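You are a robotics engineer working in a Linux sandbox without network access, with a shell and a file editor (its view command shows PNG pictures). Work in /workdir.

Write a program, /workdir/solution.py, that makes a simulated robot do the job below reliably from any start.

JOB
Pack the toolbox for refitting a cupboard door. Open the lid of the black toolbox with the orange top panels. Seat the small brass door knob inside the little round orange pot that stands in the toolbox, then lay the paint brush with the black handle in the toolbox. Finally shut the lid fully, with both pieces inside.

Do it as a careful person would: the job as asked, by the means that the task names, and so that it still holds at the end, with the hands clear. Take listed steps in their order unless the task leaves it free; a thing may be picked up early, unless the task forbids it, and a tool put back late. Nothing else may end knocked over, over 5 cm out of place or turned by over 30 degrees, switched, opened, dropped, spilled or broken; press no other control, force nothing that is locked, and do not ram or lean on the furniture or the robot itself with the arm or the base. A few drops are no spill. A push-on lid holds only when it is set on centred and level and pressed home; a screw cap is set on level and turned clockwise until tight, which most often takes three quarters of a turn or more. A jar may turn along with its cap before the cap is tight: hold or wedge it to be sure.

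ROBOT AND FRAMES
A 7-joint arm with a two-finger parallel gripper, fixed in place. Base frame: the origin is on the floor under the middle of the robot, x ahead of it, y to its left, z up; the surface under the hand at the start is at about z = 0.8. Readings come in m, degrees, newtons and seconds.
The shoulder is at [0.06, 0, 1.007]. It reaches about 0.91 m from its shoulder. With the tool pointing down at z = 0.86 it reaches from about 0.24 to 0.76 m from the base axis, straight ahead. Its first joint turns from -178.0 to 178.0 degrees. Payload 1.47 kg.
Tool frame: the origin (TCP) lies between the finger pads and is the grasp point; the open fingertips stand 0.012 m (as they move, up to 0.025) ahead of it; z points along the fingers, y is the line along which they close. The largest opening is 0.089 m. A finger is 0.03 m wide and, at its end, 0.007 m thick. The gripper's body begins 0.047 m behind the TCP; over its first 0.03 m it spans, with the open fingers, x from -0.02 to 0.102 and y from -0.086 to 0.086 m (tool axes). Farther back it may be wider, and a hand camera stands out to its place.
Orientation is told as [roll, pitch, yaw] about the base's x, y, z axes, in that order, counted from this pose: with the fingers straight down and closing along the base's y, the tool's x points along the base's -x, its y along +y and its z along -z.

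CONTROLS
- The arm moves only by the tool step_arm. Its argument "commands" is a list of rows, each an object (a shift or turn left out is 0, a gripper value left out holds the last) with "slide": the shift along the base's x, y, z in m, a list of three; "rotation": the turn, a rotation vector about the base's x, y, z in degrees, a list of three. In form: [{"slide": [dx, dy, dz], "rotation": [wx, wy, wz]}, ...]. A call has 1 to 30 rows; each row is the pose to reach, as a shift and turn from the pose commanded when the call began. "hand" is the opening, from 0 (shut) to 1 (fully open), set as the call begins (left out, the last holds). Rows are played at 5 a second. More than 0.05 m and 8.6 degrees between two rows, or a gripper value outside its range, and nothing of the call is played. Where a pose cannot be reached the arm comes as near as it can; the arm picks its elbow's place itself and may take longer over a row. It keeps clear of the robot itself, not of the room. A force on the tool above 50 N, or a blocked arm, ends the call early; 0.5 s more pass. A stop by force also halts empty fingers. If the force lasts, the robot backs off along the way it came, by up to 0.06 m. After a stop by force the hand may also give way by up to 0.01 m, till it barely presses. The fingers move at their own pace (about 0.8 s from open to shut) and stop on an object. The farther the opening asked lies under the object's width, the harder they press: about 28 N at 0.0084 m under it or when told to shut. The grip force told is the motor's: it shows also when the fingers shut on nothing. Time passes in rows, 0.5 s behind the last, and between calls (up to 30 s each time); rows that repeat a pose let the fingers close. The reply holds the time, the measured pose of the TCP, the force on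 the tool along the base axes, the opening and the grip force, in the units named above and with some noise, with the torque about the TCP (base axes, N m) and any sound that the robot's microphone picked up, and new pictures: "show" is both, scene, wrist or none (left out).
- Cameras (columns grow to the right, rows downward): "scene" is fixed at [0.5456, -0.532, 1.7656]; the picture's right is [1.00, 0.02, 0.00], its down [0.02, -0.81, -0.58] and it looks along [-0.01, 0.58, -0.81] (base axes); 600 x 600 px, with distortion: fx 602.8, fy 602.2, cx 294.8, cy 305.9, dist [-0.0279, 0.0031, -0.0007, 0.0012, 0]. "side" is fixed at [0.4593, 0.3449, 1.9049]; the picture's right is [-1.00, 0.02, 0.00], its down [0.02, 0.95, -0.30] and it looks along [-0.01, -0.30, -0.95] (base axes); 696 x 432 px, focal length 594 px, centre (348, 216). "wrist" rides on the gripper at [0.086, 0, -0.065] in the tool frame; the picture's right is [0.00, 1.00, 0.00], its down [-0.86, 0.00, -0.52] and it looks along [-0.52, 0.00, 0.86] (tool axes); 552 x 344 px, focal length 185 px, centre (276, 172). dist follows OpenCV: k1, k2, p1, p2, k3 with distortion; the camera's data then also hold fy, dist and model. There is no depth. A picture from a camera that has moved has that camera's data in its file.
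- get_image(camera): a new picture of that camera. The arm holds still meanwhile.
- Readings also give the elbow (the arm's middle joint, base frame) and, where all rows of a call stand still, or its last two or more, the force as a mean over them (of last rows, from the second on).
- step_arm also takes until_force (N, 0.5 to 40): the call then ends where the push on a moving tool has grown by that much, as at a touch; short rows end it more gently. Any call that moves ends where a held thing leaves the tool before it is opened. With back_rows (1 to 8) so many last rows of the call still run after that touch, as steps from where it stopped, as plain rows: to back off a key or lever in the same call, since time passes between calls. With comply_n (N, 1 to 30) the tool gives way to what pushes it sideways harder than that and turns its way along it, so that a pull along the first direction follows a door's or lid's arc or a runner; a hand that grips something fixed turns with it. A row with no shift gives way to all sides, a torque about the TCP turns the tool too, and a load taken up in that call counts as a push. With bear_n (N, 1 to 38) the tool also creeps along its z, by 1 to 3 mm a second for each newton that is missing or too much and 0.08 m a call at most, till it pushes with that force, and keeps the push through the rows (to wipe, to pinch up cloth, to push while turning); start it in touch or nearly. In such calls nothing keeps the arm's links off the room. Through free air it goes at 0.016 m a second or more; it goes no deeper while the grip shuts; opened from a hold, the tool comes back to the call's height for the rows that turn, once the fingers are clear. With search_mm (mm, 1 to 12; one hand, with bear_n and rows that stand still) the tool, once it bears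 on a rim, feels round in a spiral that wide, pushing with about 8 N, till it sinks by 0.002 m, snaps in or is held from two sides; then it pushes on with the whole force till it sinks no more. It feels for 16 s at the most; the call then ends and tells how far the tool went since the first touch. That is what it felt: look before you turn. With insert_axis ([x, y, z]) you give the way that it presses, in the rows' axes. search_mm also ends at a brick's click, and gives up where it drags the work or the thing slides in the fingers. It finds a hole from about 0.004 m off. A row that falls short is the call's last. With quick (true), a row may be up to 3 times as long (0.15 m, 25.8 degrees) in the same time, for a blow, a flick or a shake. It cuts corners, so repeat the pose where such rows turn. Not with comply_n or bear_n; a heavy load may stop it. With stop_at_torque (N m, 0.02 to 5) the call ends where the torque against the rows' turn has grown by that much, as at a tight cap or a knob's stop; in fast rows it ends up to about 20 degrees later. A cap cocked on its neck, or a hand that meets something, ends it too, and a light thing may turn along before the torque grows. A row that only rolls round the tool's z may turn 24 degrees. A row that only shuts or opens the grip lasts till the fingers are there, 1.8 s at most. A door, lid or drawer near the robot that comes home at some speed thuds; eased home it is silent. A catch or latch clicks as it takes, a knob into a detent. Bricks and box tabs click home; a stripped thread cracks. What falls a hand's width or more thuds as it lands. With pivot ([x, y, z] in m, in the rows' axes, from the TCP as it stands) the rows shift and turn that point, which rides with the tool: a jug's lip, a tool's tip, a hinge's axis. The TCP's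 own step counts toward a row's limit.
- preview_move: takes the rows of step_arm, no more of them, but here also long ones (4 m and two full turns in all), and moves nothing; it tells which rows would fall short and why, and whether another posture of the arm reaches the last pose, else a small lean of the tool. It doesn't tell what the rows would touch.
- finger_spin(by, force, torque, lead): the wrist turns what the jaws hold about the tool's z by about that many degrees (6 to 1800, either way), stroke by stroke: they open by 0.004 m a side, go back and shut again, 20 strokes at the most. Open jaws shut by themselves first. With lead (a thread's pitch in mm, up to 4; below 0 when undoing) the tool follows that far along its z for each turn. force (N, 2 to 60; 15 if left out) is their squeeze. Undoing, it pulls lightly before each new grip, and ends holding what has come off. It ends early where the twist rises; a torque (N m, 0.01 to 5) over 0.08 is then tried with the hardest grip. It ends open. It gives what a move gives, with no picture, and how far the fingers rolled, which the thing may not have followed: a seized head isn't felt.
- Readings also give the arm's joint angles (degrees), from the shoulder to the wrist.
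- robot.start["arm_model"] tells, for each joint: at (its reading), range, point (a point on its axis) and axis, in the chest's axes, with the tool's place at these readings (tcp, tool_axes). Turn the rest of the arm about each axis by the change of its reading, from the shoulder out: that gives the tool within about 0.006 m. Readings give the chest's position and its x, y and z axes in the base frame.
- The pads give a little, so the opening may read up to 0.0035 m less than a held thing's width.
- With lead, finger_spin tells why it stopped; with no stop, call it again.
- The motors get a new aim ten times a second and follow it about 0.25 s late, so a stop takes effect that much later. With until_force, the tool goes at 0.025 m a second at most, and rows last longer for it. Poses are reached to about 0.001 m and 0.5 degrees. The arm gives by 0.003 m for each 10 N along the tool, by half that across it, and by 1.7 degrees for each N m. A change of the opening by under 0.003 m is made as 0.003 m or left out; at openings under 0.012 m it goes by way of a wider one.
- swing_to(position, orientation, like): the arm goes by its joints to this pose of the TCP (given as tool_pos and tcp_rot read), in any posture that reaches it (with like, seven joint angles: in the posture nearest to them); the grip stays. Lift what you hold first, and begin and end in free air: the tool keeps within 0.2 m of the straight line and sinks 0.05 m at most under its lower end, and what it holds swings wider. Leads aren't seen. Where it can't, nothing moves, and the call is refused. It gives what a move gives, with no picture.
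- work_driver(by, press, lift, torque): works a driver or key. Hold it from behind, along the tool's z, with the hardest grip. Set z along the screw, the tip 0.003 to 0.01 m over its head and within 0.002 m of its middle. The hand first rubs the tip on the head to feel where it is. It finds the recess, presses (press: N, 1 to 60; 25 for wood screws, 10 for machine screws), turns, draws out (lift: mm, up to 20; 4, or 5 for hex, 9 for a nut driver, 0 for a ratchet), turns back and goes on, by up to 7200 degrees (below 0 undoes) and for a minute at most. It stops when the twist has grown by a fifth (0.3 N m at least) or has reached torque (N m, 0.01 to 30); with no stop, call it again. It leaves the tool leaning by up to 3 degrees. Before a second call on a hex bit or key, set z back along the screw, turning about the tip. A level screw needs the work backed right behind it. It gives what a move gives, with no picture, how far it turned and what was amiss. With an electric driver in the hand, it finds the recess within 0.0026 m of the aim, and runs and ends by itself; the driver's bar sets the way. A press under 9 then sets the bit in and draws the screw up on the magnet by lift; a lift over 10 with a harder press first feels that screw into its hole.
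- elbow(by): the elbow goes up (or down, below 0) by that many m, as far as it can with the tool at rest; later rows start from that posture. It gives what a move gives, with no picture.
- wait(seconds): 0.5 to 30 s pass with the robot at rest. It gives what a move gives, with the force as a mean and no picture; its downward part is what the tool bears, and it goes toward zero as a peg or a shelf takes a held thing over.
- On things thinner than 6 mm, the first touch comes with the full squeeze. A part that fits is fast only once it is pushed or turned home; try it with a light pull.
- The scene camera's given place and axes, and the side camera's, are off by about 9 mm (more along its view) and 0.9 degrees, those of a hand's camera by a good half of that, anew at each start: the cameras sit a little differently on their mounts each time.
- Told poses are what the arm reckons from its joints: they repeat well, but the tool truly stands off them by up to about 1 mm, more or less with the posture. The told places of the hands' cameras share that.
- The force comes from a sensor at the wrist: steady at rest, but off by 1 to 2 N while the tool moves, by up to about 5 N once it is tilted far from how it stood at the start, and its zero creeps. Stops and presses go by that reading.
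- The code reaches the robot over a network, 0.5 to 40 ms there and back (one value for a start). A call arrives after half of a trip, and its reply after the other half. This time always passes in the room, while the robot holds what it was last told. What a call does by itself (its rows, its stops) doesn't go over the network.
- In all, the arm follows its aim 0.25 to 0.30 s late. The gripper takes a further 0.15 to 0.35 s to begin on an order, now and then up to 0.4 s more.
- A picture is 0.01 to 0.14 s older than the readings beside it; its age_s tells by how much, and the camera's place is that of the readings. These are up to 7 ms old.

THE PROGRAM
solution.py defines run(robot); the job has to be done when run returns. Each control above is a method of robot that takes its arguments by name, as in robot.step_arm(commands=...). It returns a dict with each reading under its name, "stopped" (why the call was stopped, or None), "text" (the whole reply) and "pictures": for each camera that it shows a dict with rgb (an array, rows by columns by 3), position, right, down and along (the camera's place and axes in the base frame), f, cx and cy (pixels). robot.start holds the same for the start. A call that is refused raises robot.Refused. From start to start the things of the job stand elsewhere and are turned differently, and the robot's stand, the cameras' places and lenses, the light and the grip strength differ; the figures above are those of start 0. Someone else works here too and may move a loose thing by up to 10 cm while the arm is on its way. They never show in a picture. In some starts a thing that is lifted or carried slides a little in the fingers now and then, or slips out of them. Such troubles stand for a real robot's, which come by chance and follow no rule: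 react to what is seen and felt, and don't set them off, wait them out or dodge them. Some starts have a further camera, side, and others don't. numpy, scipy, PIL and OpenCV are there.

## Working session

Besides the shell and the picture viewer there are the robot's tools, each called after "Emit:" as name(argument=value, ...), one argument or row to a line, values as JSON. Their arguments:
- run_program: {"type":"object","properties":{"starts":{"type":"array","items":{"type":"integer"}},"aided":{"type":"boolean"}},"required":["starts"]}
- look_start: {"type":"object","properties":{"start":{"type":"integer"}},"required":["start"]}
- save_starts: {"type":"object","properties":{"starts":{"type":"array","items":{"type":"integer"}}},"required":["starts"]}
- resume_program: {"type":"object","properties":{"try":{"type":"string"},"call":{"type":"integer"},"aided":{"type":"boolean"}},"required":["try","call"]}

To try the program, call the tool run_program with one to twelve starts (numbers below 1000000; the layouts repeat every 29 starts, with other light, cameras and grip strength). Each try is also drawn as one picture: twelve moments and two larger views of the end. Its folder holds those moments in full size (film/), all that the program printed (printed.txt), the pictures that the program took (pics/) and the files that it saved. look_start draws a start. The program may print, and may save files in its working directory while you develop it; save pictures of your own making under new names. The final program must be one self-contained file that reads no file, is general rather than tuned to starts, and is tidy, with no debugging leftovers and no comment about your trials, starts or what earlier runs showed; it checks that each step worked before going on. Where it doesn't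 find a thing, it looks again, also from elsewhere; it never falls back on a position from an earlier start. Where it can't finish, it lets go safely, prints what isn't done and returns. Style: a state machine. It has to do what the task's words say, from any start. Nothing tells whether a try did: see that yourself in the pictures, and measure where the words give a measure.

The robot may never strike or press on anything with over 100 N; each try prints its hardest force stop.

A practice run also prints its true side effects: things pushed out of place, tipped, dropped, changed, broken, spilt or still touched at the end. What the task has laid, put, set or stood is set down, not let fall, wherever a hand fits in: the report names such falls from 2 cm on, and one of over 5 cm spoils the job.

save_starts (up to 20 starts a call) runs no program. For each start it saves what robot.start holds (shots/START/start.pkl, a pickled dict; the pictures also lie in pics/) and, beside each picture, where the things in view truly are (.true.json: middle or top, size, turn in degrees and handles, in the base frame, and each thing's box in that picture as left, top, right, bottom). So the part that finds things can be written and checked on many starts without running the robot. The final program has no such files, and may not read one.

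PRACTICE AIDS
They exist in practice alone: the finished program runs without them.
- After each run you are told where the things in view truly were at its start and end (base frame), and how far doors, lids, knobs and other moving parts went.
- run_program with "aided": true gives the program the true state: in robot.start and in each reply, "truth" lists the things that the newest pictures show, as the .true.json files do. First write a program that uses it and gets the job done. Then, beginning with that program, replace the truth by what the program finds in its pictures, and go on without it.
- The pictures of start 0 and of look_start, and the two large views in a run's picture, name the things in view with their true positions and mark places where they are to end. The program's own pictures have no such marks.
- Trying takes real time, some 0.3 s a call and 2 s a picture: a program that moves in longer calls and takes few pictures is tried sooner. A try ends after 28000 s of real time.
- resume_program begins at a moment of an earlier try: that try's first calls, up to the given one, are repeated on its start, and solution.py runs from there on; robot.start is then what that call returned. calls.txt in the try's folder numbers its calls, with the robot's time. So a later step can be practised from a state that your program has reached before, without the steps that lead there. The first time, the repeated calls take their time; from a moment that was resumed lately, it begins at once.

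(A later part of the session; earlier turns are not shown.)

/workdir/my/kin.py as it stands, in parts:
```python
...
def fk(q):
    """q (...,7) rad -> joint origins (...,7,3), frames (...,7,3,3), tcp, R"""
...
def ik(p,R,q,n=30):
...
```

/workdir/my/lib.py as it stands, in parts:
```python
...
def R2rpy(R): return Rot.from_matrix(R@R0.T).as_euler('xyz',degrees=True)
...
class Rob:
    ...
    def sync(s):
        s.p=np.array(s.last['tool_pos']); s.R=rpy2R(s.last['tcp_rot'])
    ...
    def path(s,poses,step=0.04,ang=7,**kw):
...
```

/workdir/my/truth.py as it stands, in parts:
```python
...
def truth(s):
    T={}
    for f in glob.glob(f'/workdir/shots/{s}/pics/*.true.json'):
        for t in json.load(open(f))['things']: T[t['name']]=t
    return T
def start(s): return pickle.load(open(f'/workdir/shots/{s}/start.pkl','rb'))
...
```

```bash
cd /workdir; cp solution.py my/bad_loop.txt; cat > solution.py <<'E'
def run(robot):
    print("nothing done")
E
cat my/kin.py; cat my/lib.py; cat my/truth.py; cat my/fit0.py; cat my/inside.txt
```

```text
import numpy as np
SH=np.array([0.06,0,1.007])
LO=np.radians([-175,-116,-175,-3,-175,-95,-175.]);HI=np.radians([175,118,175,181,175,178,175.])
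OFF=np.array([[0,0,0],[0,0,0],[0,0,.293],[.0525,0,0],[-.0775,0,.3425],[0,0,0],[-.076,0,.097]])
def fk(q):
    """q (...,7) rad -> joint origins (...,7,3), frames (...,7,3,3), tcp, R"""
    q=np.asarray(q,float); sh=q.shape[:-1]
    R=np.broadcast_to(np.eye(3),sh+(3,3)); p=np.broadcast_to(SH,sh+(3,)); P=[];F=[]
    for i in range(7):
        p=p+R@OFF[i]; c=np.cos(q[...,i,None]); s=np.sin(q[...,i,None]); x,y,z=R[...,0],R[...,1],R[...,2]
        R=np.stack([c*x+s*y,c*y-s*x,z] if i%2==0 else [c*x-s*z,y,c*z+s*x],-1)
        P.append(p);F.append(R)
    return np.stack(P,-2),np.stack(F,-3),p+R[...,2]*0.1498,R*np.array([-1,-1,1.])
def rerr(Rt,R):
    M=Rt@np.swapaxes(R,-1,-2)
    v=0.5*np.stack([M[...,2,1]-M[...,1,2],M[...,0,2]-M[...,2,0],M[...,1,0]-M[...,0,1]],-1)
    s=np.linalg.norm(v,axis=-1,keepdims=True); c=(np.trace(M,axis1=-2,axis2=-1)[...,None]-1)/2
    return v*np.arctan2(s,c)/np.maximum(s,1e-9)
def jac(P,F,t):
    A=np.stack([F[...,i,:,2 if i%2==0 else 1] for i in range(7)],-2)
    return np.swapaxes(np.concatenate([np.cross(A,t[...,None,:]-P),A*0.3],-1),-1,-2)
def ik(p,R,q,n=30):
    q=np.array(q,float)
    for _ in range(n):
        P,F,t,Rn=fk(q); e=np.concatenate([p-t,0.3*rerr(R,Rn)],-1); J=jac(P,F,t); JT=np.swapaxes(J,-1,-2)
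        d=(JT@np.linalg.solve(J@JT+1e-4*np.eye(6),e[...,None]))[...,0]
        d*=np.minimum(1,0.3/np.maximum(1e-9,np.abs(d).max(-1,keepdims=True)))
        q=np.clip(q+d,LO,HI)
    P,F,t,Rn=fk(q); e=np.concatenate([p-t,0.3*rerr(R,Rn)],-1)
    return q,np.linalg.norm(e,axis=-1)
import numpy as np, cv2, pickle
from scipy.spatial.transform import Rotation as Rot
np.set_printoptions(precision=4,suppress=True,linewidth=170)
R0=np.diag([-1.,1,-1])
def rpy2R(r): return Rot.from_euler('xyz',r,degrees=True).as_matrix()@R0
def R2rpy(R): return Rot.from_matrix(R@R0.T).as_euler('xyz',degrees=True)
def unit(v): v=np.array(v,float); return v/np.linalg.norm(v)
def frame(z,x):
    z=unit(z); x=np.array(x,float); x=unit(x-z*(x@z)); return np.column_stack([x,np.cross(z,x),z])
def rot(a,deg): return Rot.from_rotvec(unit(a)*np.radians(deg)).as_matrix()
class Rob:
    def __init__(s,robot):
        s.r=robot; s.last=robot.start; s.sync(); s.n=0
    def sync(s):
        s.p=np.array(s.last['tool_pos']); s.R=rpy2R(s.last['tcp_rot'])
    def log(s,tag=''):
        l=s.last
        print(tag,'t',l['t'],'p',l['tool_pos'],'r',l['tcp_rot'],'F',l['wrist_force'],'T',l['ft_torque'],'w',l['width'],l['grasp_force'],'q',l['joint angles'],'STOP' if l['stopped'] else '',l['stopped'] or '')
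    def path(s,poses,step=0.04,ang=7,**kw):
        pts=[];p,R=s.p,s.R
        for p1,R1 in poses:
            p1=np.array(p1,float);rv=Rot.from_matrix(R1@R.T).as_rotvec()
            n=max(1,int(np.ceil(max(np.linalg.norm(p1-p)/step,np.degrees(np.linalg.norm(rv))/ang))))
            for i in range(1,n+1): pts.append((p+(p1-p)*i/n,Rot.from_rotvec(rv*i/n).as_matrix()@R))
            p,R=p1,R1
        for k in range(0,len(pts),30):
            ch=pts[k:k+30]
            rows=[{'slide':(a-s.p).tolist(),'rotation':Rot.from_matrix(b@s.R.T).as_rotvec(degrees=True).tolist()} for a,b in ch]
            s.last=s.r.step_arm(commands=rows,**kw)
            if s.last['stopped']: s.sync(); break
            s.p,s.R=ch[-1]
        return s.last
    def move(s,p,R=None,**kw): return s.path([(p,s.R if R is None else R)],**kw)
    def hand(s,v,n=1):
        s.last=s.r.step_arm(commands=[{}]*n,hand=v); return s.last
    def swing(s,p,R,like=None):
        kw={} if like is None else {'like':list(map(float,like))}
        s.last=s.r.swing_to(position=list(map(float,p)),orientation=R2rpy(R).tolist(),**kw)
        s.p,s.R=np.array(p,float),R
        return s.last
    def pic(s,c='wrist'):
        r=s.r.get_image(camera=c); return r
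def things(r): return {t['name']:t for t in r['truth']} if isinstance(r['truth'],list) else r['truth']
import kin
def goq(b,qd):
    _,_,p,R=kin.fk(np.radians(qd)); b.swing(p,R,qd); return b.last
def solve(p,R,q0=None,n=60):
    rng=np.random.default_rng(0); az=np.arctan2(p[1],p[0]-.06)
    s=np.radians([0,10,0,90,0,70,0])+rng.uniform(-1,1,(n,7))*np.radians([30,30,50,30,100,60,170]); s[:,0]+=az
    q,e=kin.ik(np.array(p),R,s,80); ref=np.radians([np.degrees(az),10,0,90,0,70,0]) if q0 is None else np.radians(q0)
    i=np.argmin(1e4*e+np.abs(q-ref).sum(1)); return np.degrees(q[i]),e[i]
def snap(b,c,store):
    r=b.pic(c); store.append(dict(cam=c,pic=r['pictures'][c],truth=r.get('truth'),q=b.last['joint angles'],p=b.last['tool_pos'],rpy=b.last['tcp_rot'],w=b.last['width']))
    pickle.dump(store,open('data.pkl','wb'))
def goq(b,qd,mx=50):
    q0=np.array(b.last['joint angles']); qd=np.array(qd,float); n=int(np.ceil(np.abs(qd-q0).max()/mx))
    for i in range(1,n+1):
        q=q0+(qd-q0)*i/n; _,_,p,R=kin.fk(np.radians(q)); t=b.last['t']; d=np.abs(q-b.last['joint angles']).max()
        try: b.swing(p,R,q)
        except b.r.Refused as e: print('refused',q,e); continue
        print('dq %.0f dt %.1f err %.1f'%(d,b.last['t']-t,np.abs(q-b.last['joint angles']).max()),b.last['stopped'] or '',end='; ')
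    return b.last
def project(c,P):
    d=np.asarray(P)-c['position']; z=d@c['along']; x=d@c['right']/z; y=d@c['down']/z
    if 'dist' in c:
        k1,k2,p1,p2,k3=c['dist']; r=x*x+y*y; g=1+k1*r+k2*r*r+k3*r**3
        x,y=x*g+2*p1*x*y+p2*(r+2*x*x),y*g+p1*(r+2*y*y)+2*p2*x*y
    return np.stack([c['cx']+c['f']*x,c['cy']+c.get('fy',c['f'])*y],-1)
def ortho(c,o,u,v,ur,vr,res=0.0005,grid=0.02,g=0.6):
    U,V=np.meshgrid(np.arange(ur[0],ur[1],res),np.arange(vr[0],vr[1],res))
    m=project(c,o+U[...,None]*u+V[...,None]*v).astype('float32')
    im=cv2.remap(c['rgb'],m[...,0],m[...,1],cv2.INTER_CUBIC); im=(255*(im/255.)**g).astype('uint8')[...,::-1].copy()
    if grid:
        ov=im.copy()
        for k in range(int(np.ceil(ur[0]/grid)),int(ur[1]/grid)+1):
            x=int(round((k*grid-ur[0])/res)); cv2.line(ov,(x,0),(x,9999),(0,0,255) if k==0 else (0,255,0),1); cv2.putText(im,'%g'%round(k*grid*100,1),(x+1,10),0,0.35,(0,0,255),1)
        for k in range(int(np.ceil(vr[0]/grid)),int(vr[1]/grid)+1):
            y=int(round((k*grid-vr[0])/res)); cv2.line(ov,(0,y),(9999,y),(0,0,255) if k==0 else (0,255,0),1); cv2.putText(im,'%g'%round(k*grid*100,1),(0,y-1),0,0.35,(0,0,255),1)
        im=cv2.addWeighted(im,0.75,ov,0.25,0)
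    return im
import json,glob
def loadpic(f):
    c={k:(np.array(v) if isinstance(v,list) else v) for k,v in json.load(open(f[:-4]+'.json')).items()}
    c['rgb']=cv2.imread(f)[...,::-1].copy(); return c
def boxaxes(yaw):
    y=np.radians(yaw); X=np.array([np.cos(y),np.sin(y),0]); return X,np.array([-X[1],X[0],0]),np.array([0,0,1.])
import pickle, json, os, glob, numpy as np
def truth(s):
    T={}
    for f in glob.glob(f'/workdir/shots/{s}/pics/*.true.json'):
        for t in json.load(open(f))['things']: T[t['name']]=t
    return T
def start(s): return pickle.load(open(f'/workdir/shots/{s}/start.pkl','rb'))
ALL=sorted(int(x) for x in os.listdir('/workdir/shots') if os.path.exists(f'/workdir/shots/{x}/start.pkl'))
from lib import *
from scipy.optimize import least_squares
from scipy.ndimage import map_coordinates
def corr(c,m):
    A=np.column_stack([c['right'],c['down'],c['along']]); u,_,v=np.linalg.svd(A); A=u@v; d=dict(c); d['position']=c['position']+A@m[:3]
    B=A@Rot.from_rotvec(m[3:]).as_matrix(); d['right'],d['down'],d['along']=B.T; return d
def segs(g,eye):
    x0,x1,hy,zt,zb,sy,zs=g; out=[]
    for s in (1,-1):
        for y in (-sy,0,sy): out.append(([s*(x0+.012),y,zs],[s*(x1-.012),y,zs],None))
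        for t in (1,-1):
            z=zb if eye[1]*t>hy else zt; out.append(([s*(x0+.012),t*hy,z],[s*(x1-.012),t*hy,z],[0,t,0]))
        for x,n in ((x0,-s),(x1,s)):
            z=zb if (eye[0]-s*x)*n>0 else zt
            for ya,yb in ((-hy+.01,-sy-.008),(-sy+.008,-.008),(.008,sy-.008),(sy+.008,hy-.01)): out.append(([s*x,ya,z],[s*x,yb,z],[n,0,0]))
    return out
def pts(g,pose,c):
    X,Y,Z=boxaxes(pose[2]); A=np.column_stack([X,Y,Z]); o=np.array([pose[0],pose[1],0.8])
    P=[];T=[];N=[]
    for a,b,n in segs(g,A.T@(c['position']-o)):
        a,b=np.array(a),np.array(b); k=6 if abs(a[0]-b[0])>0 else 2
        for t in (np.arange(k)+.5)/k: P.append(a+(b-a)*t); T.append(unit(b-a)); N.append(n or [0,0,0])
    return o+np.array(P)@A.T,np.array(T)@A.T,np.array(N)@A.T
def measure(g,pose,c,rad):
    P,T,N=pts(g,pose,c); uv=project(c,P); t=project(c,P+T*1e-3)-uv; t/=np.linalg.norm(t,axis=1)[:,None]; n=np.c_[-t[:,1],t[:,0]]
    sg=np.sign(((project(c,P+N*1e-3)-uv)*n).sum(1)); stripe=sg==0; n*=np.where(stripe,1,sg)[:,None]
    s=np.arange(-rad-3,rad+3.01,0.25); G=uv[:,None]+s[None,:,None]*n[:,None]
    im=c['rgb'].astype(float); R=sum(map_coordinates(im[...,0],(G+k*t[:,None])[...,::-1].transpose(2,0,1),order=1) for k in (-1,0,1))/3
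    from scipy.ndimage import gaussian_filter1d as gf
    E=np.where(stripe[:,None],gf(R,6,order=2,axis=1)*12,-gf(R,3,order=1,axis=1)); E[:,:12]=E[:,-12:]=0
    i=E.argmax(1); r=np.arange(len(i)); a,b,d=E[r,i-1],E[r,i],E[r,np.minimum(i+1,len(s)-1)]; off=s[i]+0.125*(a-d)/np.minimum(a-2*b+d,-1e-9)
    ok=(b>3)&(uv[:,0]>8)&(uv[:,0]<544)&(uv[:,1]>8)&((uv[:,1]<195)|((uv[:,1]<300)&(abs(uv[:,0]-276)<55)))&((P-c['position'])@c['along']>0.05)&(abs(off)<rad-.3)
    return ok,uv+off[:,None]*n,n
if __name__=='__main__':
    sets=[[loadpic('../runs/003_start17/pics/%s_wrist.png'%k) for k in ('002','004','007','009','018')]+[loadpic(f) for f in sorted(glob.glob('../runs/009_start17/pics/*wrist.png'))[-12:]]]
    V=sets[0]; x=np.r_[.495,.003,-97,np.zeros(6),.083,.193,.076,.143,.136,.04,.143,0,0]
    def cam(c,x): d=corr(c,x[3:9]); d['f']=c['f']*(1+x[16]); d['cx']=c['cx']-0.5; d['cy']=c['cy']-0.5; return d
    for rad in (8,5,3,2,2):
        M=[measure(x[9:16],x,cam(c,x),rad) for c in V]
        def res(x):
            r=[]
            for c,(ok,uv,n) in zip(V,M):
                d=cam(c,x); r.append(((project(d,pts(x[9:16],x,d)[0])-uv)*n).sum(1)[ok])
            return np.concatenate(r+[x[16:]*1000])
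        o=least_squares(res,x,loss='cauchy',f_scale=0.3*rad/2,x_scale=np.r_[1,1,100,np.ones(15)]*1e-3,max_nfev=15); x=o.x; print(x,len(o.fun),np.median(abs(o.fun)))
    pickle.dump(x,open('x17.pkl','wb'))
6_start4 40 {"F": [0.6, 6.2, 3.5], "back box": [0.126, -0.001, 0.828, 270.0, 0], "cross screwdriver": [-0.07, 0.003, 0.821, 0.0, 0]}
_start11 40 {"F": [4.2, 1.7, 1.3], "back box": [0.125, -0.005, 0.828, 270.0, 0], "cross screwdriver": [-0.07, -0.0, 0.821, 0.0, 0]}
6_start6 40 {"F": [-5.9, -1.5, 3.7], "back box": [0.125, -0.004, 0.828, 270.0, 0]}
_start10 40 {"F": [2.8, -4.6, -0.5], "back box": [0.125, -0.004, 0.828, 270.0, 0]}
6_start0 40 {"F": [-6.2, -0.4, 2.5], "back box": [0.125, -0.0, 0.828, 270.0, 0], "cross screwdriver": [-0.07, 0.004, 0.821, 0.0, 0]}
6_start8 40 {"F": [-2.8, 6.1, 4.0], "back box": [0.125, -0.004, 0.828, 270.0, 0], "cross screwdriver": [-0.07, 0.001, 0.821, 0.0, 0]}
_start13 40 {"F": [-6.2, 0.3, 3.0]}
_start14 40 {"F": [-3.5, -4.1, 0.3], "back box": [0.124, -0.005, 0.828, 270.0, 0], "cross screwdriver": [-0.071, -0.0, 0.821, 0.0, 0]}
_start12 40 {"F": [5.6, 0.7, 2.3], "back box": [0.125, -0.003, 0.828, 270.0, 0]}
6_start2 40 {"F": [-2.1, -5.1, 1.0]}
6_start9 40 {"F": [2.9, -0.3, -12.3]}
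6_start1 40 {"F": [4.8, -1.1, 1.7], "back box": [0.125, -0.005, 0.828, 270.0, 0], "cross screwdriver": [-0.07, -0.0, 0.821, 0.0, 0]}
```

```bash
cd /workdir; cat my/bad_loop.txt; cat my/sheet.py; cat my/m1.py; ls runs/012_start17 runs/013_start46 runs/010_start60; cat runs/013_start46/*.txt | head -20; ls shots/0 shots/0/pics
```

```text
import sys,os,json
sys.path.insert(0,'/workdir/my')
from lib import *
def run(robot):
    b=Rob(robot); rng=np.random.default_rng(2); out=[]
    n=0
    while n<50:
        q0=np.array(b.last['joint angles']); q=rng.uniform([-60,-30,0,25,-110,0,-165],[60,50,0,140,110,140,165])
        k=int(np.abs(q-q0).max()/4)+1
        P,F,p,R=kin.fk(np.radians(np.linspace(q0,q,k+1)[1:]))
        if p[:,2].min()<1.13 or P[:,3:,2].min()<1.12 or p[:,2].max()>1.5 or np.hypot(p[:,0]-.06,p[:,1]).min()<0.28: continue
        n+=1; t=b.last['t']
        b.path(list(zip(p,R)),step=0.048,ang=8.4); q1=b.last['joint angles']; e=np.linalg.norm(np.array(b.last['tool_pos'])-p[-1]); st=b.last['stopped']; dt=b.last['t']-t; tx=b.last['text']
        if e>0.003: b.sync()
        q2=None
        if n%2: b.last=robot.elbow(by=0.1 if n%4==1 else -0.03); q2=b.last['joint angles']
        out.append((q0,q,q1,q2,e,st,dt,k,tx,b.last['text'],b.last['t']-t-dt))
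    pickle.dump(out,open('/workdir/my/st.pkl','wb'))
import cv2,sys,numpy as np
# sheet.py cols scale gamma files...
cols=int(sys.argv[1]);sc=float(sys.argv[2]);g=float(sys.argv[3])
ims=[]
for f in sys.argv[4:]:
    crop=None
    if ':' in f: f,c=f.split(':'); crop=list(map(int,c.split(',')))
    i=cv2.imread(f)
    if crop: i=i[crop[1]:crop[3],crop[0]:crop[2]]
    i=cv2.resize(i,None,fx=sc,fy=sc,interpolation=cv2.INTER_CUBIC if sc>1 else cv2.INTER_AREA)
    i=(255*(i/255.)**g).astype('uint8'); cv2.putText(i,f.split('/')[-1][:-4],(3,14),0,0.5,(0,255,255),1); ims.append(i)
H=max(i.shape[0] for i in ims);W=max(i.shape[1] for i in ims)
ims=[np.pad(i,((0,H-i.shape[0]),(0,W-i.shape[1]),(0,0))) for i in ims]
while len(ims)%cols: ims.append(ims[0]*0)
cv2.imwrite('/workdir/my/v.png',np.vstack([np.hstack(ims[i:i+cols]) for i in range(0,len(ims),cols)]))
from fit0 import *
S=pickle.load(open('../runs/010_start60/data.pkl','rb')); V=[s['pic'] for s in S]
g=[0.0809,0.1895,0.0746,0.155,0.155,0.04,0.1586]; x=np.r_[.545,-.107,-4,np.zeros(6)]
def cam(c,x): d=corr(c,x[3:9]); d['cx']=c['cx']-0.5; d['cy']=c['cy']-0.5; return d
for rad in (8,5,3,2):
    M=[measure(g,x,cam(c,x),rad) for c in V[:6]]
    def res(x): return np.concatenate([((project(cam(c,x),pts(g,x,cam(c,x))[0])-uv)*n).sum(1)[ok] for c,(ok,uv,n) in zip(V,M)])
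    o=least_squares(res,x,loss='cauchy',f_scale=0.15*rad,x_scale=np.r_[1,1,100,np.ones(6)]*1e-3,max_nfev=15); x=o.x
print(x,np.median(abs(o.fun)),len(V))
C=[cam(c,x) for c in V[:-1]]; pickle.dump((x,C),open('c60.pkl','wb'))
runs/010_start60:
calls.txt
data.pkl
film
film.png
pics
printed.txt
solution.py

runs/012_start17:
pics
printed.txt
solution.py

runs/013_start46:
pics
printed.txt
solution.py
shots/0:
pics
start.pkl

shots/0/pics:
000_scene.json
000_scene.png
000_scene.true.json
000_side.json
000_side.png
000_side.true.json
000_wrist.json
000_wrist.png
000_wrist.true.json
```

View /workdir/start0/pics/000_scene.png

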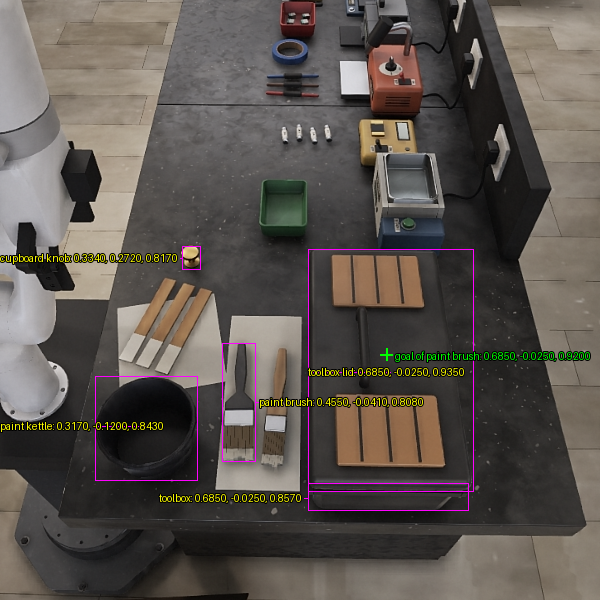

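```bash
cd /workdir/my; python3 sheet.py 5 0.62 0.75 $(for i in 0 1 2 3 4 5 6 7 8 9 10 11 12 13 14; do echo ../shots/$i/pics/000_scene.png; done); cp v.png v1.png; python3 sheet.py 5 0.62 0.75 $(for i in 15 16 17 18 19 20 21 22 23 24 25 26 27 28; do echo ../shots/$i/pics/000_scene.png; done); cp v.png v2.png; cat ../shots/0/pics/000_scene.true.json | head -c 2500
```

```text
{"time_s": 0.0, "things": [{"name": "toolbox lid", "centre": [0.685, -0.025, 0.935], "handles": [[0.655, -0.025, 0.978]], "moves": "turns", "axis": [0.0, 1.0, 0.0], "pivot": [0.799, -0.025, 0.917], "now": -0.0, "shut_open": [0.0, 105.0], "box": [308, 249, 473, 491]}, {"name": "cupboard knob", "centre": [0.334, 0.272, 0.817], "size": [0.032, 0.03, 0.035], "yaw": 109.0, "tilt": 0, "foot_top_z": [0.8, 0.835], "box": [182, 246, 200, 269]}, {"name": "paint brush", "centre": [0.455, -0.041, 0.808], "size": [0.222, 0.05, 0.016], "yaw": -88.0, "tilt": 0, "foot_top_z": [0.8, 0.816], "box": [222, 343, 255, 461]}, {"name": "toolbox", "centre": [0.685, -0.025, 0.857], "size": [0.426, 0.226, 0.115], "yaw": -90.0, "tilt": 0, "foot_top_z": [0.8, 0.915], "box": [308, 483, 468, 510]}, {"name": "paint kettle", "centre": [0.317, -0.12, 0.843], "size": [0.15, 0.146, 0.085], "yaw": 180.0, "tilt": 0, "foot_top_z": [0.8, 0.885], "box": [95, 376, 197, 480]}]}
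```

View /workdir/my/v1.png

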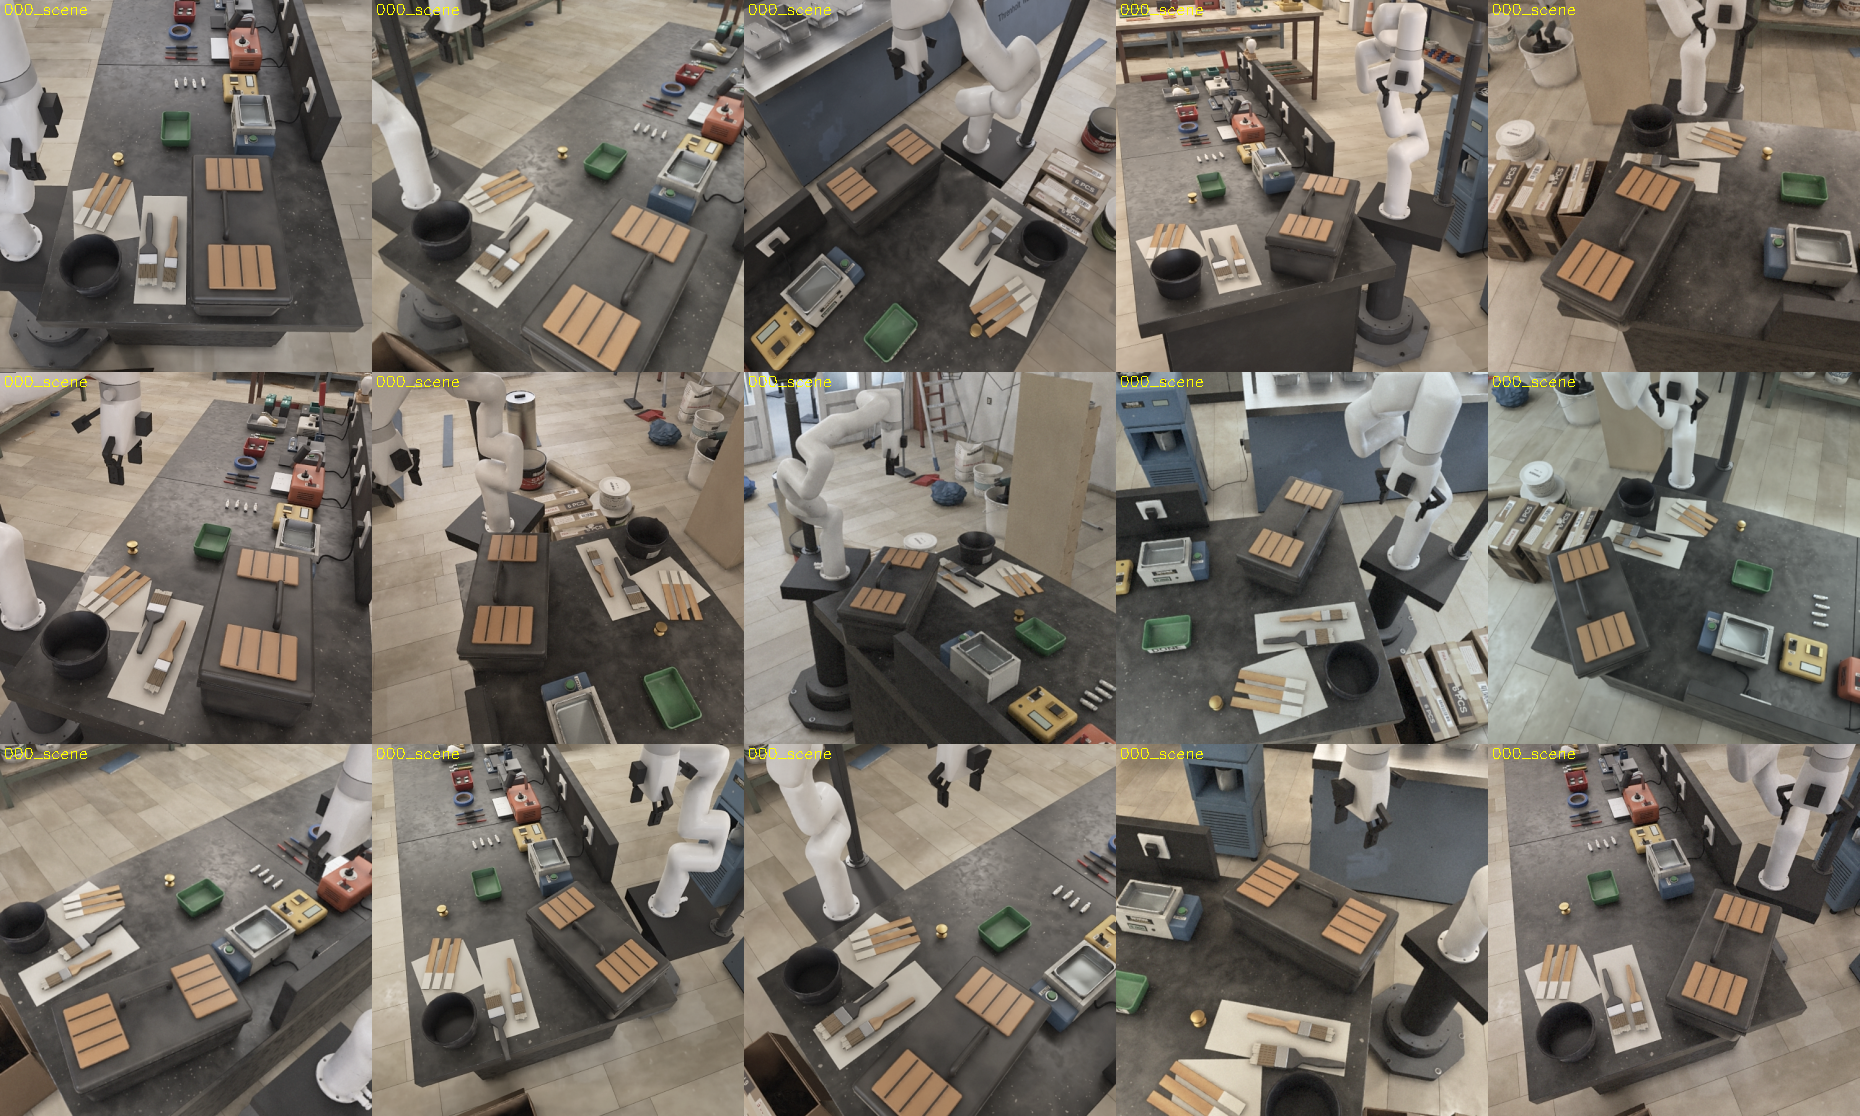

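View /workdir/my/v2.png

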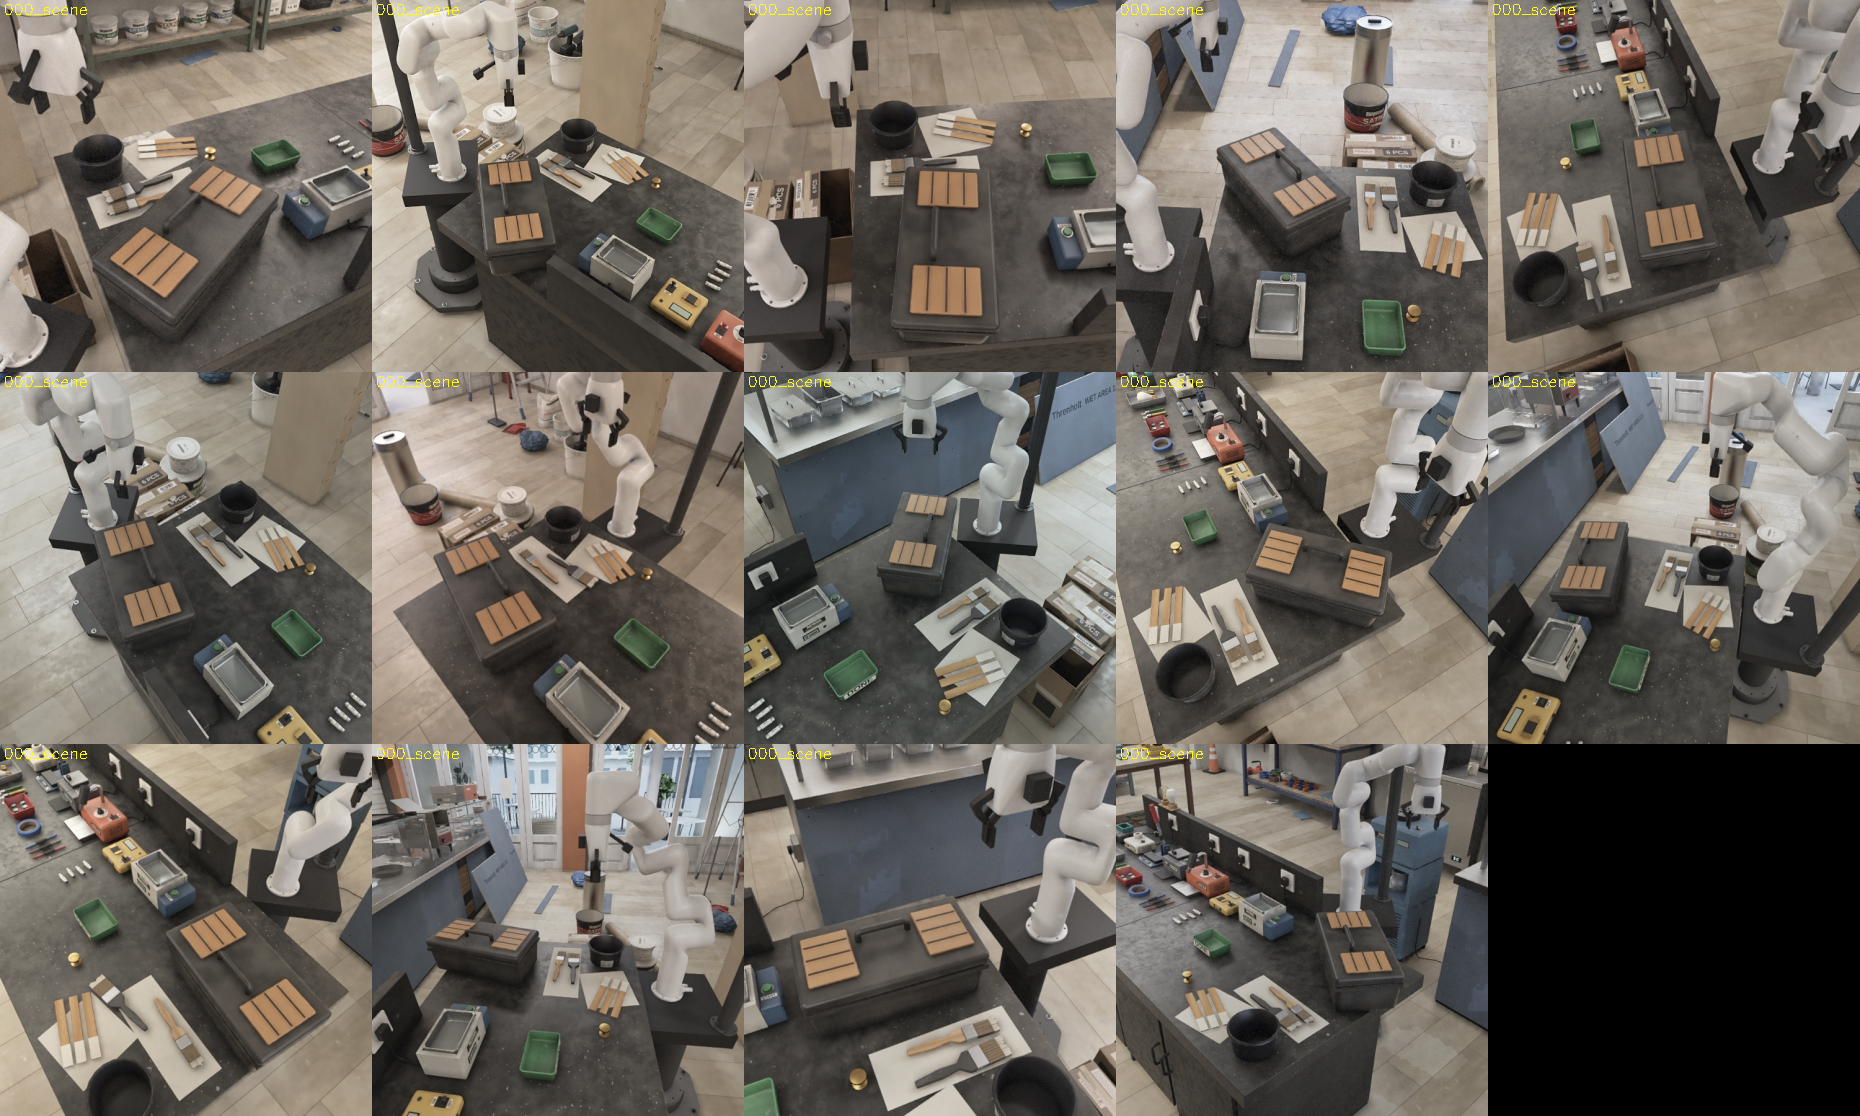

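```bash
cd /workdir; cat my/st.py; cat > solution.py <<'E'
import sys,os,faulthandler
sys.path.insert(0,'/workdir/my')
from lib import *
def run(robot):
    faulthandler.dump_traceback_later(400,exit=True)
    b=Rob(robot); rng=np.random.default_rng(2); out=[]
    n=0
    for trial in range(1500):
        if n>=40: break
        q0=np.array(b.last['joint angles']); q=rng.uniform([-60,-30,0,25,-110,0,-165],[60,50,0,140,110,140,165])
        if trial==0: q=np.array([0,-5,0,80,0,80,0.])
        k=int(np.abs(q-q0).max()/4)+1
        P,F,p,R=kin.fk(np.radians(np.linspace(q0,q,k+1)[1:]))
        if trial and (p[:,2].min()<1.12 or P[:,3:,2].min()<1.12 or p[:,2].max()>1.5 or np.hypot(p[:,0]-.06,p[:,1]).min()<0.28): continue
        n+=1; t=b.last['t']
        b.path(list(zip(p,R)),step=0.048,ang=8.4); q1=b.last['joint angles']; e=np.linalg.norm(np.array(b.last['tool_pos'])-p[-1]); st=b.last['stopped']; dt=b.last['t']-t; tx=b.last['text']
        if e>0.003: b.sync()
        q2=None
        if n%2:
            try: b.last=robot.elbow(by=0.1 if n%4==1 else -0.03); q2=b.last['joint angles']
            except robot.Refused as ex: print('refused',ex)
        out.append((q0,q,q1,q2,e,st,dt,k,tx,b.last['text'],b.last['t']-t-dt))
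        pickle.dump(out,open('/workdir/my/st.pkl','wb'))
    print(n,trial)
    faulthandler.cancel_dump_traceback_later()
E
cat > my/stub0.py <<'E'
import sys; sys.path.insert(0,'/workdir'); sys.path.insert(0,'/workdir/my')
from lib import *
import truth,solution
class R:
    Refused=ValueError
    def __init__(s): s.start=truth.start(17); s.q=np.radians(s.start['joint angles'])
    def rep(s):
        _,_,p,Rm=kin.fk(s.q); return {'t':0,'tool_pos':p,'tcp_rot':R2rpy(Rm),'joint angles':np.degrees(s.q),'stopped':None,'text':''}
    def step_arm(s,commands):
        _,_,p,Rm=kin.fk(s.q)
        for r in commands: s.q,_=kin.ik(p+r['slide'],Rot.from_rotvec(r['rotation'],degrees=True).as_matrix()@Rm,s.q,4)
        return s.rep()
    def elbow(s,by): return s.rep()
solution.run(R())
E
time timeout 100 python3 my/stub0.py
```

```text
from lib import *
np.set_printoptions(precision=0)
O=pickle.load(open('st.pkl','rb'))
def el(q): return kin.fk(np.radians(q))[0][3]
for n,(q0,q,q1,q2,e,st,dt,k,tx,tx2,dt2) in enumerate(O[:34]):
    P,F,p,R=kin.fk(np.radians(np.linspace(q0,q,2*k+1)[1:])); m=np.radians(q0)
    for a,b in zip(p,R): m,_=kin.ik(a,b,m,3)
    m=np.degrees(m)
    print(n,np.array(q1),'emu %.0f deg %.0f mm'%(abs(m-q1).max(),1000*np.linalg.norm(el(m)-el(q1))),'drift %.0f'%(1000*np.linalg.norm(el(q)-el(q1))),'e %.0f dt %.1f'%(e*1000,dt-k*.2),st or '', '' if q2 is None else 'elb %s dz %.0f t %.1f'%(np.array(q2)[:3],1000*(el(q2)-el(q1))[2],dt2))
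print(O[0][9][-300:])
40 176
real	0m1.814s
user	0m1.816s
sys	0m0.075s
```

Emit:
run_program(
  starts=[17],
)

```text
start 17: the program ran to its end; ended at 399 s after 96 calls; force stops 0; side effects: none; picture: runs/014_start17/film.png
truly, at the start (base frame, m): toolbox lid middle [0.495, 0.003, 0.935], turned to -0.0 degrees (shut 0.0, open 105.0); cupboard knob middle [0.814, 0.458, 0.817], turned 165.0 degrees; paint brush middle [0.459, 0.345, 0.808], turned -178.0 degrees; toolbox middle [0.495, 0.003, 0.857], turned -97.0 degrees
truly, at the end (base frame, m): toolbox lid middle [0.495, 0.003, 0.935], turned to -0.0 degrees (shut 0.0, open 105.0); cupboard knob middle [0.814, 0.458, 0.817], turned 165.0 degrees; paint brush middle [0.459, 0.345, 0.808], turned -178.0 degrees; toolbox middle [0.495, 0.003, 0.857], turned -97.0 degrees
truly, parts that move: toolbox lid turns from 0 (shut) to 105 (open) degrees: -0 at the start, -0 to -0 on the way, -0 at the end; ultrasonic bath start button slides from 0 (shut) to 4 (open) mm: -0 at the start, -0 to -0 on the way, -0 at the end
40 231
```

```bash
cd /workdir/my; python3 st.py
```

```text
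0 [ 26.  -6. -24.  80.  -3.  80.   2.] emu 3 deg 2 mm drift 10 e 0 dt 1.2  elb [ 26.  -6. -24.] dz 0 t 0.8
1 [ -6. -11. -39.  89. -85.  68.  57.] emu 0 deg 0 mm drift 34 e 0 dt 0.6  
2 [  30.   10.   12.   64.   -0.   30. -129.] emu 7 deg 4 mm drift 7 e 0 dt 1.2  elb [-14.  30.  88.] dz -26 t 2.0
3 [ -5.  34.  35.  47. -94.  35.  35.] emu 4 deg 3 mm drift 28 e 0 dt 1.4  
4 [-38.  26.  13.  29. -52. 132.  95.] emu 8 deg 4 mm drift 4 e 0 dt 0.5  elb [-38.  26.  13.] dz 0 t 0.9
5 [-55.  -6.  -3. 120. -87.   8. 160.] emu 4 deg 2 mm drift 2 e 1 dt 1.1  
6 [ -18.   -5.   10.   70.  -28.   72. -164.] emu 4 deg 2 mm drift 4 e 0 dt 1.7  elb [ 98. -28. -60.] dz -26 t 2.6
7 [ 66. -30. -30.  94. -53.  76. 116.] emu 1 deg 2 mm drift 104 e 0 dt 1.8  
8 [ 73.  18. -46.  72. 118.  94. 157.] emu 1 deg 2 mm drift 39 e 1 dt 1.4  elb [ 73.  18. -46.] dz 0 t 0.9
9 [ 68. -28. -26.  94.  10.  91. 144.] emu 1 deg 3 mm drift 86 e 0 dt 0.5  
10 [ 59.  -8.  -2.  73. -45.  92. 149.] emu 3 deg 2 mm drift 2 e 0 dt 0.6  elb [154. -29. -53.] dz -25 t 2.1
11 [ 87. -64. -68.  87.  17.  59. 152.] emu 28 deg 81 mm drift 229 e 1 dt 1.1  
12 [ 61.  -2.  -5. 109. -54.   2. 132.] emu 4 deg 1 mm drift 1 e 1 dt 4.7  elb [61. -2. -5.] dz 0 t 0.9
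13 [ 57.  19.  -6.  55. -72.  24. -64.] emu 3 deg 2 mm drift 4 e 1 dt 1.4  
14 [  46.    6.   -8.   73.  -50.  102. -146.] emu 2 deg 1 mm drift 3 e 1 dt 0.6  elb [102.  30. -95.] dz -29 t 2.0
15 [  73.   20. -110.  113.  -45.   26. -159.] emu 17 deg 42 mm drift 91 e 1 dt 1.1  
16 [ 102.   73. -137.   93.   50.   66.   84.] emu 1 deg 4 mm drift 328 e 1 dt 1.7  elb [ 109.   66. -132.] dz 29 t 1.0
17 [ 52.  16. -97.  81. -22.  13. -61.] emu 0 deg 1 mm drift 66 e 1 dt 1.1  
18 [  72.   38. -111.   74.  -12.  101.  -23.] emu 0 deg 1 mm drift 145 e 1 dt 0.6  elb [  65.   47. -118.] dz -26 t 1.0
19 [  29.   36.  -91.  124.  -82.   97. -157.] emu 0 deg 2 mm drift 165 e 1 dt 1.1  
20 [  1.  38. -94.  63.  -6. 115. -36.] emu 1 deg 2 mm drift 113 e 1 dt 1.1  elb [-13.  18. -51.] dz 34 t 1.5
21 [ 45.  36. -15.  36. -12.  16.  85.] emu 2 deg 1 mm drift 11 e 2 dt 4.1  
22 [ 32. -20. -20. 134. -90. 101. -41.] emu 1 deg 2 mm drift 40 e 1 dt 1.2  elb [ 69. -32. -48.] dz -25 t 1.4
23 [ 81. -24. -31.  86. -70. 126. 172.] emu 0 deg 1 mm drift 81 e 1 dt 1.1  
24 [  55.  -29.  -47.   69. -106.  116.  -37.] emu 0 deg 1 mm drift 122 e 1 dt 1.2  elb [-21. -10. -17.] dz 25 t 1.9
25 [  1.  39.   4.  45. -55.  81.  -9.] emu 2 deg 2 mm drift 4 e 1 dt 3.2  
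26 [ -42.   30.  -21.   76.  -74.   91. -144.] emu 2 deg 3 mm drift 27 e 1 dt 1.1  elb [-19.  42. -62.] dz -29 t 1.5
27 [ -2.  37. -75.  38.  42.  93. 147.] emu 1 deg 0 mm drift 51 e 0 dt 1.6  
28 [ 95.  32. -97.  91. -18.   6.   6.] emu 5 deg 3 mm drift 133 e 1 dt 2.0  elb [ 86.  10. -71.] dz 34 t 1.6
29 [ 51.  36.   5.  31.  42. 137. -63.] emu 6 deg 2 mm drift 2 e 0 dt 3.1  
30 [  56.    6.  -22.   81.    9.   16. -119.] emu 5 deg 2 mm drift 9 e 1 dt 1.3  elb [101.  28. -91.] dz -27 t 1.9
31 [  75.   54. -109.   27.   50.   78.  134.] emu 5 deg 4 mm drift 32 e 0 dt 1.7  
32 [  98.   45.  -67.   87.  -43.    2. -157.] emu 15 deg 16 mm drift 125 e 1 dt 1.9  elb [ 78.  31. -34.] dz 35 t 1.5
33 [ 48. -16. -25. 106.  57.  12.  13.] emu 2 deg 3 mm drift 37 e 1 dt 4.2  
e: [0.02, -0.04, 0.01]
width: 0.0888
grasp_force: 0.0
joint angles: [26.5, -5.6, -24.0, 80.0, -3.3, 80.0, 1.9]
elbow: [0.087, -0.0099, 1.3028]
out of reach, approached as far as the arm can: row 1
chest position: [-0.0, -0.0002, 1.0071]
chest axes: [[1.0, 0.0, 0.0], [0.0, 1.0, 0.0], [0.0, 0.0, 1.0]]
```

```bash
cd /workdir/my; tail -22 ../runs/009_start17/solution.py; cat > t1.py <<'E'
from lib import *
import truth,json,glob
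for s in range(29):
    T={}
    for f in glob.glob(f'/workdir/shots/{s}/pics/*.true.json'):
        for t in json.load(open(f))['things']: T[t['name']]=t
    o=[]
    for n in ('toolbox','cupboard knob','paint brush'):
        if n in T:
            c=T[n]['centre']; o.append('%4.0f %.2f'%(np.degrees(np.arctan2(c[1],c[0]-.06)),np.hypot(c[0]-.06,c[1])))
        else: o.append('-')
    print(s,o,np.round(truth.start(s)['joint angles']).astype(int))
E
python3 t1.py; python3 sheet.py 3 1 0.8 $(ls ../runs/009_start17/pics/*wrist.png | tail -12)
```

```text
import sys,os,json
sys.path.insert(0,'/workdir/my')
from lib import *
def run(robot):
    b=Rob(robot); S=[]
    c=robot.start['pictures']['scene']; a,rt,dn=c['along'],c['right'],c['down']
    for z,x,hs in ((rt,-dn,(1,)),(rt,-a,(1,0.35,0)),(rt,a,(0.35,))):
        R=frame(z,x); p=c['position']+a*0.5+R[:,2]*0.14
        q,e=solve(p,R); goq(b,q)
        for h in hs: b.hand(h); snap(b,'scene',S); snap(b,'wrist',S)
    b.hand(1)
    for q in ([0,45,0,30,0,30,0],[-20,30,0,60,90,60,0],[10,40,-90,70,0,60,0]):
        goq(b,q); snap(b,'scene',S); snap(b,'side',S)
    for (r,z,azs) in ((0.42,1.2,(-50,-25,0,25,50,70)),(0.64,1.2,(60,40,20,0,-20,-40))):
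        for az in azs:
            u=np.array([np.cos(np.radians(az)),np.sin(np.radians(az)),0]); p=np.array([.06,0,z])+u*r
            R=frame(u*0.52-np.array([0,0,0.86]),u); q,e=solve(p,R); goq(b,q); snap(b,'wrist',S)
0 ['  -2 0.63', '  45 0.39', '  -6 0.40'] [-93 -39  31  88  23 124 126]
1 ['  -4 0.74', '  50 0.49', '  -6 0.40'] [  66  -32  -27   86  -16  122 -146]
2 [' -12 0.49', '  35 0.83', '  41 0.53'] [-126  -54   41   84   46  132  115]
3 [' -24 0.43', ' -62 0.81', ' -34 0.77'] [  64  -29  -28   80  -16  125 -151]
4 ['  -7 0.77', '  44 0.43', '  -6 0.40'] [  73  -32  -33   98  -17  108 -141]
5 ['   4 0.66', '  54 0.37', '   6 0.39'] [  84  -33  -41   93  -23  112 -140]
6 [' -50 0.47', ' -16 0.77', '  -8 0.60'] [-86 -13   0  92   0 101  94]
7 [' -46 0.45', ' -22 0.81', '  -5 0.55'] [  71  -45  -29  104  -22  115 -140]
8 [' -54 0.43', ' -12 0.86', ' -12 0.56'] [  80  -53  -32  101  -30  123 -138]
9 ['  -5 0.76', '  54 0.40', '  -6 0.40'] [ 104  -46  -32   83  -32  134 -124]
10 ['  42 0.50', '  -2 0.80', '  22 0.81'] [  95  -48  -32   81  -34  136 -134]
11 ['  24 0.43', ' -12 0.87', '  22 0.80'] [  68  -30  -27   82  -16  124 -144]
12 ['  -6 0.67', '  25 0.38', ' -25 0.43'] [  37   -7    0   77    0  110 -143]
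13 [' -33 0.47', ' -14 0.80', '   3 0.63'] [-42 -12  10  90   2 102 148]
14 ['  -2 0.54', ' -48 0.84', ' -20 0.83'] [  94  -40  -42   87  -30  121 -137]
15 [' -46 0.44', ' -18 0.76', '  -9 0.52'] [-83 -43  29 100  22 117 130]
16 [' -56 0.47', ' -15 0.85', '  -9 0.52'] [-32 -14  -4  82  -1 112 143]
17 ['   0 0.44', '  31 0.88', '  41 0.53'] [  66  -29  -21   88  -12  119 -138]
18 ['  26 0.42', ' -16 0.78', '  15 0.76'] [  60  -13    0   83    0  110 -119]
19 ['  15 0.47', ' -12 0.78', '  21 0.79'] [  58   -8    2   72    0  117 -121]
20 [' -54 0.44', ' -12 0.85', '  -9 0.52'] [-24 -19 -16  90  -6 108 138]
21 ['  -0 0.69', '  51 0.33', '   7 0.39'] [  97  -48  -32   87  -32  132 -128]
22 [' -44 0.38', '  -8 0.89', '  -5 0.55'] [-49 -13   0  82   0 112 131]
23 ['  24 0.43', ' -15 0.81', '  15 0.76'] [  58  -13    0   83    0  110 -122]
24 ['   3 0.74', '  52 0.32', '  -6 0.40'] [-40 -12  10  76   2 116 150]
25 [' -16 0.55', ' -52 0.82', ' -38 0.78'] [-89 -41  33  82  28 131 136]
26 ['  -3 0.78', '  48 0.40', '  -6 0.40'] [ 101  -38  -45   82  -32  123 -136]
27 [' -84 0.53', ' -67 0.73', ' -54 0.57'] [-54 -12  -5  80  -1 112 121]
28 ['  -1 0.55', ' -44 0.87', ' -20 0.83'] [  48  -12   -6   76   -2  116 -139]
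```

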